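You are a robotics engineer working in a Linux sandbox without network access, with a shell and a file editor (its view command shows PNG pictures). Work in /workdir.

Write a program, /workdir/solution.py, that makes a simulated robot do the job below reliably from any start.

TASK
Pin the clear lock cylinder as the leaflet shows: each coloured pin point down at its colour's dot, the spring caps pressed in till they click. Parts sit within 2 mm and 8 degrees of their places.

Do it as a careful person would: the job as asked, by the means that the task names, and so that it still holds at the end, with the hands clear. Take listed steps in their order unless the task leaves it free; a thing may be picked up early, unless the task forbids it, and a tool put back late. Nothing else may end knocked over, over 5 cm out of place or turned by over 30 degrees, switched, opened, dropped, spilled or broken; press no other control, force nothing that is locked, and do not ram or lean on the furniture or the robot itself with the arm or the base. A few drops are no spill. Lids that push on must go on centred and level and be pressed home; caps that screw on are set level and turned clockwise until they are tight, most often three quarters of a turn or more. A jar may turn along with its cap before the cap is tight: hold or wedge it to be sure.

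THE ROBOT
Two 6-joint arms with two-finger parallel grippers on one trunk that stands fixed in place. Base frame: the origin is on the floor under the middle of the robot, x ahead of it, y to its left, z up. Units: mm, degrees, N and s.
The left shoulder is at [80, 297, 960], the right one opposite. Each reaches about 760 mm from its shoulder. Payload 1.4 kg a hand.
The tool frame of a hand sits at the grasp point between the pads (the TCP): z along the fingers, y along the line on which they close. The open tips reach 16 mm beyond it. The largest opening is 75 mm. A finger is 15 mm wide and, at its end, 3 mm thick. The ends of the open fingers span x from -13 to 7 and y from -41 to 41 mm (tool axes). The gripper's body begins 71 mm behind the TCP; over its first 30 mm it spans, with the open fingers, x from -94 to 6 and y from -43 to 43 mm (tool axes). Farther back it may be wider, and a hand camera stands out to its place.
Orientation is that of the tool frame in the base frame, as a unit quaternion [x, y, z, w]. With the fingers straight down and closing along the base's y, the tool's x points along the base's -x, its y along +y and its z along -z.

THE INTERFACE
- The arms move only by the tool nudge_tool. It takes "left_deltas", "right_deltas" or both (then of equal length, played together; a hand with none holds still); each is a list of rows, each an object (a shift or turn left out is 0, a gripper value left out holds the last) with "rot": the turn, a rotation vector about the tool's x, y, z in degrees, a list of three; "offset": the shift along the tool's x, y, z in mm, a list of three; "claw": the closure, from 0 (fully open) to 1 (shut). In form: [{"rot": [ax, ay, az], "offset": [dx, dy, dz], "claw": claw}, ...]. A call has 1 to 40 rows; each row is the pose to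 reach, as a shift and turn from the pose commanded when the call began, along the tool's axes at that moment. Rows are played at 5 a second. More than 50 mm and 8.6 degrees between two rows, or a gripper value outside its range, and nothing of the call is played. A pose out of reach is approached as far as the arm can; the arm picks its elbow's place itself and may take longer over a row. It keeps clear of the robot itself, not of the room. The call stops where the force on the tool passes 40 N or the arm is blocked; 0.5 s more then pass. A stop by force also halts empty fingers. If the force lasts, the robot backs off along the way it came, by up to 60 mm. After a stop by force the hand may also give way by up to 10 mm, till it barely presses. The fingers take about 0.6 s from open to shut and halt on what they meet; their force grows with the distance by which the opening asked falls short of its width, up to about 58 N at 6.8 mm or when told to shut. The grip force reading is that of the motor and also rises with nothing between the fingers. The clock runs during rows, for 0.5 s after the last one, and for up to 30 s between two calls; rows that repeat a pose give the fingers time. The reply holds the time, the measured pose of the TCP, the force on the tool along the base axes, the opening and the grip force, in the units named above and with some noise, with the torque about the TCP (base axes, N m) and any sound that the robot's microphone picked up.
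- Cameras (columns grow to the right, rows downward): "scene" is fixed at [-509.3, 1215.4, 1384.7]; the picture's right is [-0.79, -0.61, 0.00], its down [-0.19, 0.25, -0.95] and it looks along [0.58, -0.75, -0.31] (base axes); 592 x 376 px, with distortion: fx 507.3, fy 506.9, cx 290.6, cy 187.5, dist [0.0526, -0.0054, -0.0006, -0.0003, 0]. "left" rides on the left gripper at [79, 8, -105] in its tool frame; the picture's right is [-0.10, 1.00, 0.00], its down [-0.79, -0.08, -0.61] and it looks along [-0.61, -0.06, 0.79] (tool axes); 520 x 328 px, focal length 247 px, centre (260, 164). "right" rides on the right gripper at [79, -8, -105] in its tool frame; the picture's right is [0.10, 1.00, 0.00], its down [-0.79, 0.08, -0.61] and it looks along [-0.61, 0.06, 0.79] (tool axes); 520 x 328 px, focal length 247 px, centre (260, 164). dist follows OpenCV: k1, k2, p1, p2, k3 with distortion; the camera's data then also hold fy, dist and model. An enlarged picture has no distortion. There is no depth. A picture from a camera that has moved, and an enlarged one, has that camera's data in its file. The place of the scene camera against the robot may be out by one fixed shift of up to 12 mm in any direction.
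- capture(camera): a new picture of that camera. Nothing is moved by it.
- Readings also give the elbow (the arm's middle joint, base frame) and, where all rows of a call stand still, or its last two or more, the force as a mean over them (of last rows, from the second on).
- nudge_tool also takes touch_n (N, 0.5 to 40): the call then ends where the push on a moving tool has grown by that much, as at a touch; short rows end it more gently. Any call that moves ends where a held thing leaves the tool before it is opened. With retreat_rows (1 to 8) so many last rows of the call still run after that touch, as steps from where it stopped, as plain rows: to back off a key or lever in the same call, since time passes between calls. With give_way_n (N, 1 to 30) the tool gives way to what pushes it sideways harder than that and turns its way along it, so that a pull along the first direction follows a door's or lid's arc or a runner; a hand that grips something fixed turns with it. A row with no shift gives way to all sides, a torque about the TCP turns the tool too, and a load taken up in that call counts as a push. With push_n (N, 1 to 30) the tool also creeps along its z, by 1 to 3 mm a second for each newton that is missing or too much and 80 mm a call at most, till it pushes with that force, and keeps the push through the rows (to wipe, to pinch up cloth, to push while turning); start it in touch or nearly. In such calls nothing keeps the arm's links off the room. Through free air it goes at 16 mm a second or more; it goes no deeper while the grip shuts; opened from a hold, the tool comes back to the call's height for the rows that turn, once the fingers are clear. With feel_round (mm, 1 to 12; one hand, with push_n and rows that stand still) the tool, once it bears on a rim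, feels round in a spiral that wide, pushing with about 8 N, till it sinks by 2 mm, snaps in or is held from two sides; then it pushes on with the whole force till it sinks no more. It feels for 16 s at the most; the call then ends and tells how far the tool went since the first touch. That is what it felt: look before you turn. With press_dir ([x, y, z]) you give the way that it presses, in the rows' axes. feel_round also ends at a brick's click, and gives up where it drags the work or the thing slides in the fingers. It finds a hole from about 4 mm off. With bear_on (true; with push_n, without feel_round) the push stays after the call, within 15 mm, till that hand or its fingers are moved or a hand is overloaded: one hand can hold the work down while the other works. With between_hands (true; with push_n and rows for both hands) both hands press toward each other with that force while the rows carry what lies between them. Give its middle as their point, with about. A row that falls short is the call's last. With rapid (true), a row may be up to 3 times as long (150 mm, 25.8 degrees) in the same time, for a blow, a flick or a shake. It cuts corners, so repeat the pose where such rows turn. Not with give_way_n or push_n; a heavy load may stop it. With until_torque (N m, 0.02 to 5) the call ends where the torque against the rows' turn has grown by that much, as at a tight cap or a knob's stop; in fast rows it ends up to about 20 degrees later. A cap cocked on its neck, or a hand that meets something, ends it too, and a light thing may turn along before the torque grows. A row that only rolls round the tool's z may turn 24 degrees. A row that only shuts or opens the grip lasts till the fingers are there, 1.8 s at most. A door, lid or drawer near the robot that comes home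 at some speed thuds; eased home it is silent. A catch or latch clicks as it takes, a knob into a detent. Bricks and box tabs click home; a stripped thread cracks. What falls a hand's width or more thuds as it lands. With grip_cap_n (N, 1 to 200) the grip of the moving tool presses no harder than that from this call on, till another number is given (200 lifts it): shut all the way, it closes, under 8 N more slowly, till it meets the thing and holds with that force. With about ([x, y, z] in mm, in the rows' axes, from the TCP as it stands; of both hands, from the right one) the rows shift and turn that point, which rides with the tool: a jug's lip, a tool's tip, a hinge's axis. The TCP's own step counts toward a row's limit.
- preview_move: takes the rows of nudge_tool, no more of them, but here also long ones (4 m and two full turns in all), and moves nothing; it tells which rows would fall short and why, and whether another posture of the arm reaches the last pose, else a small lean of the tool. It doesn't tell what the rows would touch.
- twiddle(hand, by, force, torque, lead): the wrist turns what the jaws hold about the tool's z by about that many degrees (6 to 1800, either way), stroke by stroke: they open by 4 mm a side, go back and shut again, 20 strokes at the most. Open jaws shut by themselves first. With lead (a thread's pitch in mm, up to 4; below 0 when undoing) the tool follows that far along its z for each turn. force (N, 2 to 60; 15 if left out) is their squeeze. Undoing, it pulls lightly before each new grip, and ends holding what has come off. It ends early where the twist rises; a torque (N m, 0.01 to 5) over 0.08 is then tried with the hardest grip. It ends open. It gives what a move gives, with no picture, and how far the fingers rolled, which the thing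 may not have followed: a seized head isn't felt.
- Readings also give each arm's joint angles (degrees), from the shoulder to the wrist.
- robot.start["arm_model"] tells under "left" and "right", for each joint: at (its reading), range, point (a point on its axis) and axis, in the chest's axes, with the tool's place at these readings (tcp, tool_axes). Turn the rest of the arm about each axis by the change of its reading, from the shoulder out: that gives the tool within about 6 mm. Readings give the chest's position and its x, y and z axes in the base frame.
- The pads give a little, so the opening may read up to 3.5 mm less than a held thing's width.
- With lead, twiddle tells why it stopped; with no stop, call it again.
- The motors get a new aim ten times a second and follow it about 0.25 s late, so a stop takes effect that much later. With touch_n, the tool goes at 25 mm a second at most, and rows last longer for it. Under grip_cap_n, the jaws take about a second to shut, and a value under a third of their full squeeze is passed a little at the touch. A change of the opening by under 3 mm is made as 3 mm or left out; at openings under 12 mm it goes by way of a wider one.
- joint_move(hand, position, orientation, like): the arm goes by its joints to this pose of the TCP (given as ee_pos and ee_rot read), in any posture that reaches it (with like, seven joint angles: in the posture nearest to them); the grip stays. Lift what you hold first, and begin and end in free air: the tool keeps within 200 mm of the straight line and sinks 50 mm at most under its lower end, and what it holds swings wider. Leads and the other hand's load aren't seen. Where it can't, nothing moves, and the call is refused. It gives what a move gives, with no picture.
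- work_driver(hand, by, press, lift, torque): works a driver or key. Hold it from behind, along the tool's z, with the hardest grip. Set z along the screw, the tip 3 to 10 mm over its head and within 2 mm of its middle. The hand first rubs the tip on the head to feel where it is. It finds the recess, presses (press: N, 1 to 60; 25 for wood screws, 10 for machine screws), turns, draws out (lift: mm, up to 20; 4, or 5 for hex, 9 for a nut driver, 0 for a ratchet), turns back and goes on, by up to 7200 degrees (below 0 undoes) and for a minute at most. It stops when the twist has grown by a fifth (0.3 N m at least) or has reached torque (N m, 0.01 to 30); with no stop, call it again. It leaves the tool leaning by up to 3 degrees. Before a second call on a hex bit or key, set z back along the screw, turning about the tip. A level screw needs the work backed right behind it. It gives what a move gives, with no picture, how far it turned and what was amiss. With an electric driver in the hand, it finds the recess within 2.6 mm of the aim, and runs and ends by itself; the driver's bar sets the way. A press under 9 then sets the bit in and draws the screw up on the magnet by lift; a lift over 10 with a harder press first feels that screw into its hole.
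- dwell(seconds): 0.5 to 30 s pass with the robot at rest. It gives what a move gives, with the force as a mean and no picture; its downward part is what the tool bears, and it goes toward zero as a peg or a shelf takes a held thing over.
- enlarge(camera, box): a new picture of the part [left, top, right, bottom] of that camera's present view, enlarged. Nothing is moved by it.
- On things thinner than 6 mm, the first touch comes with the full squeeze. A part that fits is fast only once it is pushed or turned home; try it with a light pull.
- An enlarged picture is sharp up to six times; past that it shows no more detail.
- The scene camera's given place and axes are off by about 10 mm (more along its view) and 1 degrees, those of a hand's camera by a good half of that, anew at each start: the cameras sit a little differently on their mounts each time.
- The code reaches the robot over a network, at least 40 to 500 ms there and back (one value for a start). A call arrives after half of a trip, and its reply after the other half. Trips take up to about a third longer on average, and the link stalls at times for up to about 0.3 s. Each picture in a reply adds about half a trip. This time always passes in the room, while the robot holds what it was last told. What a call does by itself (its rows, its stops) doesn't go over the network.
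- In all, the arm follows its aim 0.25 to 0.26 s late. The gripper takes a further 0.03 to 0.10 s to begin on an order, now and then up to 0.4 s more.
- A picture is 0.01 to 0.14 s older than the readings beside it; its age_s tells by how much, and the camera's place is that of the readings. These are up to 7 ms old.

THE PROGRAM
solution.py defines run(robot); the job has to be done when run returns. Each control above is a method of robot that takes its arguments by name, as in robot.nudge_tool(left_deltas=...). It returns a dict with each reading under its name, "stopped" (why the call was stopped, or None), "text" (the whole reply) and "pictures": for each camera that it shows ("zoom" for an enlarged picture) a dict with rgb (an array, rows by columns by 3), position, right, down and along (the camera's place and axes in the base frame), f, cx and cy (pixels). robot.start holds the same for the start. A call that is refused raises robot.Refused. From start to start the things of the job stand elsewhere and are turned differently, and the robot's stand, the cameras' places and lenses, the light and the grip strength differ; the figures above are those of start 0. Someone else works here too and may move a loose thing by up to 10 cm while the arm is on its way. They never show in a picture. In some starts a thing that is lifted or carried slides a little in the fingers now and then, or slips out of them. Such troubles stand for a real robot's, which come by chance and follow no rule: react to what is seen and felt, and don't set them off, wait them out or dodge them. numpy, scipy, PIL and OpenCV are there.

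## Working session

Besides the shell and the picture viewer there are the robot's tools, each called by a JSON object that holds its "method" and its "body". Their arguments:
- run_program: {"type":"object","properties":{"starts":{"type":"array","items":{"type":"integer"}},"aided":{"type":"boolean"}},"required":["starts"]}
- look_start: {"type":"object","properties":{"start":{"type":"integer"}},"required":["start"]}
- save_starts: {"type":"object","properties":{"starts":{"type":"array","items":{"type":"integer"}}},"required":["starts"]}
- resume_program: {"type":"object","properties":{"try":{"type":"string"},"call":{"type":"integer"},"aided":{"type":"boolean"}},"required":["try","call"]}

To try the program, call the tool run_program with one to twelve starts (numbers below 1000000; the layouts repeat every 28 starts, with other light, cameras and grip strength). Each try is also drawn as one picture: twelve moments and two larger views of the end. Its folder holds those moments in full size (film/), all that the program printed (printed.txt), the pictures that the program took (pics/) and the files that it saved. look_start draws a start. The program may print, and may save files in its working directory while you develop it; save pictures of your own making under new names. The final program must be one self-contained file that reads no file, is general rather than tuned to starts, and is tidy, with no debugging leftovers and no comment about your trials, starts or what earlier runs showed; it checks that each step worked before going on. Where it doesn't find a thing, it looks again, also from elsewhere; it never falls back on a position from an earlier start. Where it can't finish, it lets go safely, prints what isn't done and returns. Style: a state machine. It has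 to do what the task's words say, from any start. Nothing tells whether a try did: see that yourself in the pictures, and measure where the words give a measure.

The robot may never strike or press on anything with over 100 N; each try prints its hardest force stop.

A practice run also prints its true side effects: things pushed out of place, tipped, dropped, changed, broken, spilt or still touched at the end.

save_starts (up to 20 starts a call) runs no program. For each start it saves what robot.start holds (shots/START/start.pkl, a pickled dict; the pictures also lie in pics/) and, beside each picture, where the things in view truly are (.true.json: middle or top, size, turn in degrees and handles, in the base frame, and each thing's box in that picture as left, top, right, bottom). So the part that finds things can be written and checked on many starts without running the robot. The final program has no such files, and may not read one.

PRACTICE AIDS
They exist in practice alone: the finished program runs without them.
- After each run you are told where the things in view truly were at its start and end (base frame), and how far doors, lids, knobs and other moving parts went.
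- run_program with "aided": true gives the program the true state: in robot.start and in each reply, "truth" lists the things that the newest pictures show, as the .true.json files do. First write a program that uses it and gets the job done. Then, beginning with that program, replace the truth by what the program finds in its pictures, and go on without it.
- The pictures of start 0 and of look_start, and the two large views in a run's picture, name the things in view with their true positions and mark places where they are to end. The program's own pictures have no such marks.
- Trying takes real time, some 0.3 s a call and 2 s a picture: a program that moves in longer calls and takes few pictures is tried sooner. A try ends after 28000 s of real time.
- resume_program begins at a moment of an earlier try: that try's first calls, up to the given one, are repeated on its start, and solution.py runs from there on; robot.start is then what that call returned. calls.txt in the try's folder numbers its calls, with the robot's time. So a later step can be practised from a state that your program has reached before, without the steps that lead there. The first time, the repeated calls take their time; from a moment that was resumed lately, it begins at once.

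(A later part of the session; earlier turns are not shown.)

```bash
cd /workdir; grep -v "  loc" runs/028_start12/out.txt | cut -c1-200
```

```text
#0 == wake t=0
#46 == survey t=78
#102 SELECT {'core': 1, 'key': 1, 'driver': 6, 'cap': 6, 'red': 1, 'yellow': 1, 'green': 1, 'orange': 1, 'blue': 1, 'purple': 1} 0.2 cap58 cap56 yel54 blu51 key51 gre51 cap49 dri48 cap47 red47 dri46 c
#102 LOOSE {} cap(-122.0,-50.2,30.6 h144 t0) cap(-122.1,-8.1,30.6 h32 t0) yellow(-89.2,233.2,22.0 h-170 t0) blue(-37.1,256.2,26.5 h109 t0) key(82.1,-181.4,44.7 [-0.1 -0.  -0. ]) green(-157.1,167.1,23.
#102 == read_dots t=154
#105 dots (('green', 'purple', 'orange', 'red', 'yellow', 'blue'), np.float64(0.42343402496367305))
#105 ('green', 'purple', 'orange', 'red', 'yellow', 'blue')
#105 == choose t=188
#105 PLAN core(-25.5,-315.8,33.6 [  0.2 -11.9 178.3]) right bore None cost 6.65 1.65 3.02 w 56 66 z [ 0.12 -0.86 -0.5 ] [ 11.  44.  90.  61. -20. 100.]
#105 == approach t=188
#109   fit 0.96 core(-25.5,-316.7,32.9 [  0.3 -12.  178.4]) d [-0.  -0.9 -0.7] [-0.   0.1  0.1]
#109 == grasp t=195
#110     glide pad [ -26.8 -251.9   30.2] miss [ 1.3  0.6  1.3  0.  -0.4  0.1] F [0.6, 0.2, 0.1] gap 66.0
#112     trim pad [ -24.7 -251.2   31.8] miss [-0.9 -0.  -0.3 -0.1 -0.2 -0.5] F [-1.5, -0.1, 0.6] gap 66.0
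#113     grip pad [ -24.9 -251.3   31.8] F [-0.8, -0.2, 0.0] gap 55.1
#114     glide tip [ -28.2 -389.4   65.2] [  0.6 -11.8 178.3] F [-0.7, -0.2, -4.7] gap 55.1
#114 == carry t=206
#119   fit 0.91 core(-6.9,-110.4,59.0 [-0.4  0.5 -0.8]) d [ 0.1 -0.2  0.2] [-0.  -0.6  0. ]
#119   fit 0.94 core(-6.9,-110.5,59.0 [-0.4  0.6 -0.8]) d [ 0.1 -0.3  0.2] [-0.  -0.6 -0.1]
#119 == slide_in t=217
#123     trim tip [ -5.2 -28.7  58.8] [-0.3 -0.3 -0.6] F [0.0, -0.2, -2.0] gap 55.1
#124     glide tip [ -5.6 -24.9  55.5] [-0.2  0.6 -0.5] F [-1.2, -1.0, -2.9] gap 55.1
#125     lean tip [ -5.6 -23.7  56.2] [-0.2  0.8 -0.4] F [-0.5, -2.6, -1.8] gap 55.1
#126     lean tip [ -3.  -23.3  56.7] [-0.1  0.7 -0.8] F [-3.1, -2.9, -3.9] gap 55.1
#127     lean tip [ -0.  -23.   56.1] [-0.6  0.1 -1. ] F [0.7, -2.7, -2.9] gap 55.1
#128     glide tip [ -7.3 -35.3  54. ] [-0.8  0.5  0. ] F [-0.4, 0.6, -3.5] gap 55.1
#131   fit 0.89 core(-8.3,-107.8,54.5 [-1.4  0.5  0.1]) d [-0.1  0.1 -0.8] [-0.7  0.1  0.2]
#131   fit 0.7 core(-7.9,-107.4,53.0 [-2.6  0.4 -0.2]) d [ 0.3  0.5 -2.3] [-1.9 -0.2  0.3]
#135     trim tip [ -4.4 -28.3  58.8] [ 0.3 -0.2 -0.2] F [1.7, -0.3, -4.3] gap 55.1
#136     glide tip [ -7.  -23.6  56.1] [-0.2  0.4 -0.3] F [-1.6, -0.6, -3.5] gap 55.1
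#137     lean tip [ -6.2 -22.9  55.8] [-0.6  0.7 -0.3] F [0.1, -2.9, -2.3] gap 55.1
#138     lean tip [ -2.2 -22.7  55.6] [-0.7  0.1 -0.6] F [-1.1, -1.4, -3.1] gap 55.1
#139     lean tip [ -1.9 -22.5  55.9] [-0.6  0.1 -0.7] F [0.9, -4.1, -1.9] gap 55.1
#140     glide tip [ -5.3 -35.5  55.8] [-0.4  0.3  0.1] F [1.1, 1.1, -4.8] gap 55.1
#143   fit 0.91 core(-5.9,-108.4,55.7 [-0.9  0.5  0.1]) d [-0.1 -0.1 -0.4] [-0.4 -0.  -0.1]
#143   fit 0.92 core(-5.9,-108.4,55.7 [-0.9  0.5  0.1]) d [-0.1 -0.1 -0.4] [-0.4 -0.  -0.1]
#146     trim tip [ -5.5 -30.1  58.2] [0.1 0.4 0.1] F [0.5, 0.2, -3.9] gap 55.1
#147     glide tip [ -7.9 -23.5  56.8] [-0.1  0.9 -0.1] F [1.5, -0.9, -3.4] gap 55.1
#148     lean tip [ -6.1 -23.   56. ] [-0.6  0.1 -0.3] F [1.2, -2.6, -3.1] gap 55.1
#149     lean tip [ -5.1 -18.7  59.8] [-0.  -0.5  0. ] F [-0.1, -1.1, -3.4] gap 55.1
#150     glide tip [-5.2 -0.7 60.6] [ 0.5 -0.4  0.4] F [-1.7, -1.4, -3.1] gap 55.1
#151     glide tip [-5.3 19.1 60.2] [ 0.8 -0.2  0.2] F [-3.3, -1.5, -2.5] gap 55.1
#152     glide tip [-5.6 38.8 60.3] [ 0.7 -0.   0.3] F [-0.7, -0.8, -3.1] gap 55.1
#153     glide tip [-5.  59.6 61.6] [ 0.7 -0.5  0.3] F [0.6, 0.0, -3.2] gap 55.1
#154     glide tip [-5.8 77.8 60.9] [ 0.5 -0.5  0.3] F [-1.0, -1.5, -3.9] gap 55.1
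#155     glide tip [-6.  96.9 61. ] [ 0.6 -0.6  0.4] F [-2.0, -0.7, -2.0] gap 55.1
#156     glide tip [-5.8 96.9 61.2] [ 0.6 -0.6  0.4] F [-0.8, 0.0, -2.6] gap 55.1
#157     grip pad [ -3.1 -38.6  50.4] F [-0.8, -0.2, -0.7] gap 66.0
#158     glide pad [ -7.3 -58.9  81.9] miss [-0.5 -0.7  2.2  0.  -0.1  0.1] F [2.6, 1.5, -0.5] gap 66.0
#158 == push_home t=284
#160     glide pad [ -6.5 -48.2  71. ] miss [ 0.5  0.3  1.6 -0.2 -0.3 -0.1] F [-4.1, -3.4, 0.5] gap 0.0
#161     lean pad [ -6.4 -46.   71.4] F [-1.0, -1.2, 0.2] gap 0.0
#162     glide pad [ -8.2 -58.5  70.6] miss [ 1.8 -2.5  0.8  0.1 -0.2 -0.2] F [2.7, 2.0, 0.4] gap 0.0
#165   fit 0.85 core(-5.0,31.4,58.4 [0.1 0.2 0. ]) d [ 0.   0.2 -0.4] [ 0.1  0.  -0.2]
#165 == choose t=301
#165 PLAN key(82.1,-181.4,44.7 [-0.1 -0.  -0. ]) right bore None cost 4.89 0.75 2.37 w 6 16 z [ 0.   -0.94 -0.34] [  4.  56.  66.  58.  20. -87.]
#165 == approach t=301
#169   fit 0.99 key(82.1,-181.3,44.7 [-0.1  0.   0.1]) d [-0.   0.1 -0. ] [ 0.   0.1 -0. ]
#169 == grasp t=305
#170     glide pad [  81.8 -249.7   29. ] miss [ 0.4  0.2  0.6  0.1 -0.1  0. ] F [0.4, -0.2, 0.6] gap 16.1
#170     trim pad [  81.8 -249.7   29. ] miss [ 0.4  0.2  0.6  0.1 -0.1  0. ] F [0.4, -0.2, 0.6] gap 16.1
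#171     grip pad [  81.6 -249.7   28.6] F [-0.4, 0.7, 0.9] gap 5.5
#172     glide tip [ 80.9 -81.8  87.1] [ 0.   0.2 -0. ] F [0.7, 0.9, -0.7] gap 5.5
#172 == carry t=312
#176   fit 0.98 key(-4.4,-156.0,61.3 [-0.2  0.1 -0.3]) d [ 0.1  0.3 -0.1] [-0.3 -0.2  0. ]
#176   fit 0.54 key(-2.6,-155.6,56.3 [-3.8  0.2 -1.4]) d [ 2.   0.7 -5.1] [-4.  -1.3 -0. ]
#176 == slide_in t=314
#177     trim tip [ -4.6 -46.   59. ] [ 0.  -0.5 -0. ] F [1.8, 0.3, -0.5] gap 5.5
#178     glide tip [ -6.4 -40.7  56.8] [-0.2  0.5  0. ] F [-2.6, -1.1, -0.4] gap 5.5
#179     lean tip [ -5.2 -40.3  56.6] [-0.4  0.6 -0.4] F [-1.8, -1.5, -0.4] gap 5.5
#180     lean tip [ -4.8 -40.2  55.8] [-0.6  0.6 -0.5] F [-2.1, -2.9, 0.1] gap 5.5
#181     lean tip [ -4.6 -35.   58.5] [ 0.5  0.4 -0.2] F [0.4, 0.0, 0.9] gap 5.5
#182     glide tip [ -5.1 -17.1  59.8] [ 0.6 -0.1  0.1] F [-0.9, 0.0, -0.1] gap 5.5
#183     glide tip [-5.   1.7 60.7] [ 0.7  0.  -0.1] F [-1.6, -1.4, -0.4] gap 5.5
#184     glide tip [-5.1 21.5 60.4] [0.8 0.  0.2] F [-1.4, -1.5, -1.6] gap 5.5
#185     glide tip [-4.9 38.4 59.6] [ 0.5 -0.   0. ] F [-2.2, -1.2, -1.1] gap 5.5
#186     glide tip [-5.4 56.5 59.3] [ 0.4 -0.1  0.1] F [-2.5, -0.6, -2.2] gap 5.5
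#187     glide tip [-5.  74.1 60.5] [ 0.5 -0.2  0. ] F [-2.3, -3.2, -0.2] gap 5.5
#188     glide tip [-4.8 89.  59.6] [ 0.4  0.1 -0.1] F [-3.9, -3.8, 0.1] gap 5.5
#189     glide tip [-4.9 89.2 59.8] [ 0.4  0.1 -0.1] F [-0.6, -1.6, 0.0] gap 5.5
#190     grip pad [ -5.6 -79.   42.6] F [-0.5, 0.8, 1.2] gap 15.6
#191     glide pad [ -6.8 -92.2  76.7] miss [ 1.3 -0.9  3.3  0.2 -0.1 -0. ] F [-0.2, 0.4, -1.6] gap 15.6
#191 == push_home t=345
#192 STOP stopped in row 19 (right hand): the held thing left the tool; the commanded pose is now the measured one []
Setback: the right arm was stopped on its way
#193 == recover t=351
#194     grip pad [ -10.  -128.5   51.8] F [1.1, 0.2, -0.3] gap 9.9
#195 == survey t=354
#195 LOOSE {} cap(-122.0,-50.2,30.6 h144 t0) cap(-122.1,-8.1,30.6 h32 t0) yellow(-89.2,233.2,22.0 h-170 t0) blue(-37.1,256.2,26.5 h109 t0) green(-157.1,167.1,23.5 h-98 t0) cap(-121.9,75.8,30.6 h130 t0
#195 == choose t=354
#195 PLAN yellow(-89.2,233.2,22.0 h-170 t0) left chamber 4 cost 5.07 3.2 0.0 w 12 22 z [ 0.26  0.   -0.97] [-13.  19. 132.  12.  -1.   3.]
#195 == approach t=354
Traceback (most recent call last):
  File "solution.py", line 2216, in run
    try: main(R)
         ~~~~^^^
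  File "solution.py", line 2320, in run
    j=Job(robot);j.run(j.wake)
                 ~~~~~^^^^^^^^
  File "solution.py", line 2183, in run
    state = state()
  File "solution.py", line 2273, in g
    D('==',name,'t=%.0f'%R.t);r=f(self)
                                ~^^^^^^
  File "solution.py", line 1955, in approach
    found = confirm(part, self.watch(arm, *sights_of(part)), self.rods(part))
  File "solution.py", line 2291, in confirm
    p=_cf(part,views,rods);draw('pre_'+part.kind+('' if p else '_FAIL'),views,[p or part])
  File "solution.py", line 1464, in confirm
    ways = [part] + [part.reversed()] * (part.kind in PIN_LENGTH and part.axis[2] < .9)
                    ~~~~~~~~~~~~~~~~~~^~~~~~~~~~~~~~~~~~~~~~~~~~~~~~~~~~~~~~~~~~~~~~~~~
TypeError: can't multiply sequence by non-int of type 'numpy.bool'
calls 199 real 468 cpu 49
```

View /workdir/runs/028_start12/film.png

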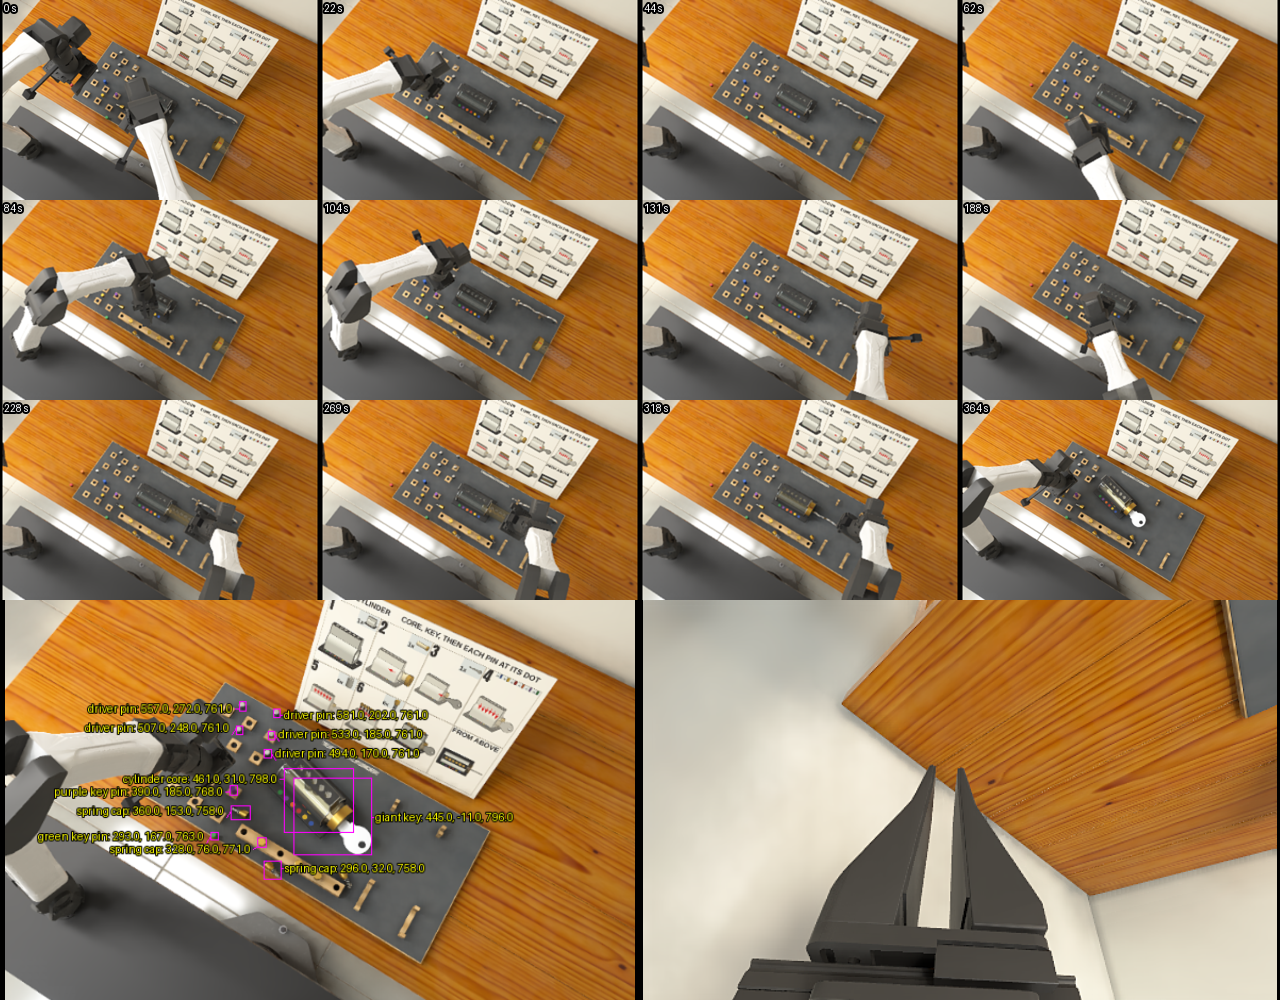

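```bash
cd /workdir; export OMP_NUM_THREADS=1 OPENBLAS_NUM_THREADS=1
cat shots/*/pics/*.true.json shots/*/*.true.json 2>/dev/null | grep -o '"name": "[^"]*"' | sort | uniq -c; grep -n "SCREENS\|FIXTURES\|PLINTH\|TOWER\|KIT_EDGES\|LOCK_X\|DOT_X\|SEATED\|fit_camera" src/[a-h]_*.py | cut -c1-170; grep -v "  loc" runs/028_start13/out.txt | cut -c1-160 | sed -n '18,200p' | grep -v "glide tip"
```

```text
    102 "name": "blue key pin"
    102 "name": "cylinder core"
    597 "name": "driver pin"
    102 "name": "giant key"
    102 "name": "green key pin"
    102 "name": "orange key pin"
    102 "name": "purple key pin"
     99 "name": "red key pin"
    222 "name": "spring cap"
    102 "name": "yellow key pin"
src/a_base.py:25:LOCK_X, LOCK_FRONT, LOCK_BACK, LOCK_TOP = -5, -24.1, 104.1, 130.1
src/a_base.py:28:DOT_X, DOT_Z = -47, 23.1
src/a_base.py:41:PLINTH = block(LOCK_X, 40, 49.8, 79.7, 22.3)
src/a_base.py:42:TOWER = block(LOCK_X, 40, 13.1, 64.1, LOCK_TOP)
src/b_edges.py:128:SCREENS = [*HOLDER_BLOCKS, RACK_BLOCK, *POSTS, PLINTH, TOWER, block(LOCK_X, 40, 28, 63, 76)]
src/b_edges.py:142:    edges.box(PLINTH, 12)
src/b_edges.py:143:    edges.box(TOWER, 6)
src/b_edges.py:145:        edges.circle((DOT_X, y, DOT_Z), 5, EZ, 12, -1)
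src/b_edges.py:146:        edges.circle((LOCK_X, y, LOCK_TOP), 6.45, EZ, 12)
src/b_edges.py:148:    for x, side in ((TOWER[0], -EX), (TOWER[3], EX)):
src/b_edges.py:155:            edges.add((LOCK_X, y, BORE_Z) + 34 * out, np.cross(EY, out), [end, out])
src/b_edges.py:156:            edges.line((LOCK_X, y, 23) + 34 * side, (LOCK_X, y, BORE_Z) + 34 * side, 6, [end])
src/b_edges.py:158:        edges.circle((LOCK_X, y, BORE_Z), BORE_R, end, 24)
src/b_edges.py:162:KIT_EDGES = kit_edges()
src/b_edges.py:267:def fit_camera(views, camera, spread, rods=()):
src/b_edges.py:270:        rows = KIT_EDGES.facing(eye)
src/b_edges.py:272:        return rows[~behind(rows[:, 0], eye, SCREENS) & ~behind_rods(rows[:, 0], eye, rods)]
src/b_edges.py:306:                 + [(DOT_X, y, DOT_Z) for y in CHAMBERS], float)
src/b_edges.py:307:MARK_IS_HOLE = MARKS[:, 0] != DOT_X
src/b_edges.py:333:        x, _, share = fit_camera([view], guesses[pairs], np.diag([2, 2, 2, .4, .4, .4])**2)
src/c_room.py:63:FIXTURES = np.array([*HOLDER_BLOCKS, RACK_BLOCK, *POSTS, PLINTH, TOWER,
src/c_room.py:64:                     block(LOCK_X, 40, 34, 64, 74), block(LOCK_X, 40, 26, 64, 86),
src/c_room.py:70:def clearance(balls, rods=(), boxes=FIXTURES, far=30):
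src/d_arm.py:178:            x, information, self.match = fit_camera(views, camera, spread * widen, rods)
src/e_parts.py:12:SEATED = dict(key=(LOCK_X, 98.4, 58.8), core=(LOCK_X, 104.2, 58.8))
src/e_parts.py:143:            seen = ~behind(points, view.eye, SCREENS)
src/e_parts.py:155:    return Part(kind, pose(at=(LOCK_X, CHAMBERS[k], z)))
src/f_find.py:52:    seen[seen] = ~behind(points[seen], view.eye, [RACK_BLOCK, *SCREENS[-3:]])
src/f_find.py:84:    boxes, flat = np.array([*HOLDER_BLOCKS, RACK_BLOCK, PLINTH], np.float32), points[..., :2]
src/f_find.py:313:    seen = unit(1 - tints(views, np.array([(DOT_X, y, DOT_Z) for y in CHAMBERS])[:, None] + disc))
src/g_plan.py:78:    return Site('chamber', shifted(SPINS, (LOCK_X, CHAMBERS[k], LOCK_TOP)), 24 * EZ, chamber=k)
src/g_plan.py:82:    seat = pose(ALONG_BORE, SEATED[kind])
src/g_plan.py:101:    room = clearance(np.dstack([line, np.zeros(line.shape[:2])]), rods, FIXTURES[:-1], far=50)
src/g_plan.py:239:            seen = view.shows(view.project(spots), 15) & ~behind(spots, view.eye, SCREENS[-2:])
src/h_job.py:86:                x, information, _ = fit_camera([view], camera, np.diag([1, 1, 1, .2, .2, .2])**2)
src/h_job.py:152:        middle, views = np.array([DOT_X, np.mean(CHAMBERS), DOT_Z]), []
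src/h_job.py:275:        seat, nose = pose(ALONG_BORE, SEATED[kind]), apply(arm.held.frame, NOSE[kind])
src/h_job.py:316:            short = SEATED[kind][1] - part.tip[1]
src/h_job.py:320:            self.seated = {kind: Part(kind, pose(ALONG_BORE, SEATED[kind])) for kind in self.seated}
src/h_job.py:321:            front = np.array([LOCK_X, LOCK_FRONT - 20, BORE_Z])
src/h_job.py:325:            if all(abs(part.tip[1] - SEATED[kind][1]) < 1.2 for kind, part in self.seated.items()):
src/h_job.py:389:        middle = np.array([LOCK_X, np.mean(CHAMBERS), 105])
#120   fit 0.9 core(-4.9,-112.3,58.2 [-0.7  0.2  0.2]) d [ 0.1 -0.2  0.7] [-0.1  0.1 -0.1]
#120   fit 0.66 core(-5.4,-111.2,56.5 [-1.8  0.1  0.5]) d [-0.4  0.9 -1. ] [-1.1  0.4 -0. ]
#120 == slide_in t=216
#126     trim tip [ -4.5 -29.3  58.1] [0.2 0.  0.2] F [-1.8, -0.1, -3.2] gap 55.2
#128     lean tip [ -3.  -23.1  57.1] [-0.1 -0.3 -0.5] F [4.1, -2.9, -3.1] gap 55.2
#129     lean tip [ -0.1 -23.3  57.9] [-0.3 -0.8 -0.7] F [4.6, -3.5, -4.3] gap 55.2
#130     lean tip [ -3.9 -11.9  66. ] [ 2.  -0.2 -0.3] F [-0.9, -0.9, -4.7] gap 55.2
#138     grip pad [ -3.6 -32.4  51.4] F [1.9, -0.3, -0.2] gap 66.2
#139     glide pad [ -1.1 -51.9  82.6] miss [ 2.2 -1.4  2.5  0.  -0.3 -0.1] F [-1.3, 0.3, -2.0] gap 66.2
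#139 == push_home t=252
#141     glide pad [ -6.3 -46.7  70. ] miss [ 0.9 -1.2  2.5 -0.1 -0.4  0.2] F [-3.4, -1.8, 0.2] gap 0.0
#142     lean pad [ -7.4 -45.2  69.7] F [-5.9, -2.8, -0.9] gap 0.0
#143     glide pad [ -9.3 -57.3  68.5] miss [ 1.9 -2.9  1.2  0.1 -0.1 -0.3] F [3.4, 1.1, -0.4] gap 0.0
#146   fit 0.8 core(-5.1,31.4,58.1 [0.1 0.1 0. ]) d [-0.1  0.2 -0.7] [ 0.1  0.  -0.1]
#146 == choose t=269
#146 PLAN key(82.2,-181.6,44.7 [-0.  -0.1  0.1]) right bore None cost 8.51 5.0 1.13 w 63.65 73.65 z [ 0.42 -0.78 -0.45] [-15.  56.  70.  31.  30.  -0.]
#146 == approach t=269
#150   fit 0.81 key(82.6,-181.2,44.1 [-0.1 -0.5 -0.1]) d [ 0.4  0.4 -0.6] [-0.1 -0.2  0.4]
#150 == grasp t=274
#151     glide pad [  82.3 -250.3   39.8] miss [ 1.   1.4  0.6 -0.2 -0.4  0.1] F [0.1, -0.1, 0.8] gap 73.4
#157     trim pad [  82.6 -248.5   39.2] miss [ 0.8 -0.4  1.2 -0.7  0.1 -0.2] F [-1.6, 0.7, 0.6] gap 73.4
#158     grip pad [  82.7 -247.8   39.8] F [-1.6, 0.2, 0.6] gap 61.6
#159 == carry t=290
#163   fit 0.85 key(-4.6,-160.1,60.5 [ 1.3 -0.1  0.4]) d [0.3 0.7 0.7] [0.9 0.4 0.2]
#163   fit 0.85 key(-4.5,-160.1,60.4 [ 1.3 -0.1  0.5]) d [0.4 0.7 0.7] [0.9 0.5 0.2]
#163 == slide_in t=292
#169     trim tip [ -4.1 -47.1  59.5] [0.8 0.5 0.6] F [-0.8, 0.3, -1.2] gap 61.6
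#171     lean tip [ -2.7 -40.4  58.2] [-0.3 -0.4 -0.4] F [0.7, -3.3, -0.8] gap 61.6
#172     lean tip [ -0.3 -40.5  56.5] [-0.9 -0.7 -0.7] F [-1.2, -1.7, -2.5] gap 61.6
#173     lean tip [ -0.3 -40.5  56.1] [-1.  -0.8 -0.6] F [1.6, -2.6, -2.0] gap 61.6
#177   fit 0.85 key(-5.5,-149.4,59.0 [0.2 0.4 0.3]) d [ 0.2  0.1 -0.1] [-0.   0.1 -0.1]
#177   fit 0.86 key(-5.5,-149.4,59.0 [0.2 0.4 0.3]) d [ 0.2  0.1 -0.1] [-0.   0.1 -0.1]
#180     trim tip [ -4.8 -47.7  59. ] [ 0.  -0.   0.5] F [-0.4, 0.7, -1.0] gap 61.6
#182     lean tip [ -5.8 -32.4  61.9] [ 0.7 -0.   0.2] F [0.3, -0.3, -1.9] gap 61.6
#191     grip pad [ -6.7 -80.1  54.3] F [-0.9, -0.5, 0.3] gap 73.6
#192     glide pad [-23.  -96.4  84.7] miss [-0.6 -2.   0.9 -0.   0.2 -0.1] F [3.8, 0.4, -1.1] gap 73.6
#192 == push_home t=342
#194     glide pad [  -8.8 -103.7   47.5] miss [ 2.5 -3.4  2.4 -0.8 -0.6  0. ] F [-2.9, -2.6, 0.5] gap 0.0
#195     lean pad [  -8.4 -103.4   47.6] F [0.0, 0.1, -0.3] gap 0.0
#196     glide pad [ -10.6 -117.1   45.5] miss [ 2.2 -1.3  2.1  0.5 -0.4 -0.1] F [3.7, 0.7, 0.4] gap 0.0
#199   fit 0.53 core(-5.0,31.3,58.4 [ 0.  -0.2  0. ]) d [ 0.   0.1 -0.4] [0.  0.  0.2]
#199   fit 0.71 key(-5.2,-0.7,57.9 [ 0.1 -0.3 -0.1]) d [-0.2  0.6 -0.9] [ 0.1 -0.1  0.3]
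#199 == choose t=356
#199 PLAN red(-118.0,314.1,20.6 h-104 t0) right chamber 3 cost 9.52 7.6 0.01 w 12 22 z [ 0.57  0.   -0.82] [60. 62. 58. 21. -2.  3.]
#199 == approach t=356
Traceback (most recent call last):
  File "solution.py", line 2216, in run
    try: main(R)
         ~~~~^^^
  File "solution.py", line 2320, in run
    j=Job(robot);j.run(j.wake)
                 ~~~~~^^^^^^^^
  File "solution.py", line 2183, in run
    state = state()
  File "solution.py", line 2273, in g
    D('==',name,'t=%.0f'%R.t);r=f(self)
                                ~^^^^^^
  File "solution.py", line 1955, in approach
    found = confirm(part, self.watch(arm, *sights_of(part)), self.rods(part))
  File "solution.py", line 2291, in confirm
    p=_cf(part,views,rods);draw('pre_'+part.kind+('' if p else '_FAIL'),views,[p or part])
  File "solution.py", line 1464, in confirm
    ways = [part] + [part.reversed()] * (part.kind in PIN_LENGTH and part.axis[2] < .9)
                    ~~~~~~~~~~~~~~~~~~^~~~~~~~~~~~~~~~~~~~~~~~~~~~~~~~~~~~~~~~~~~~~~~~~
TypeError: can't multiply sequence by non-int of type 'numpy.bool'
calls 202 real 435 cpu 45
```

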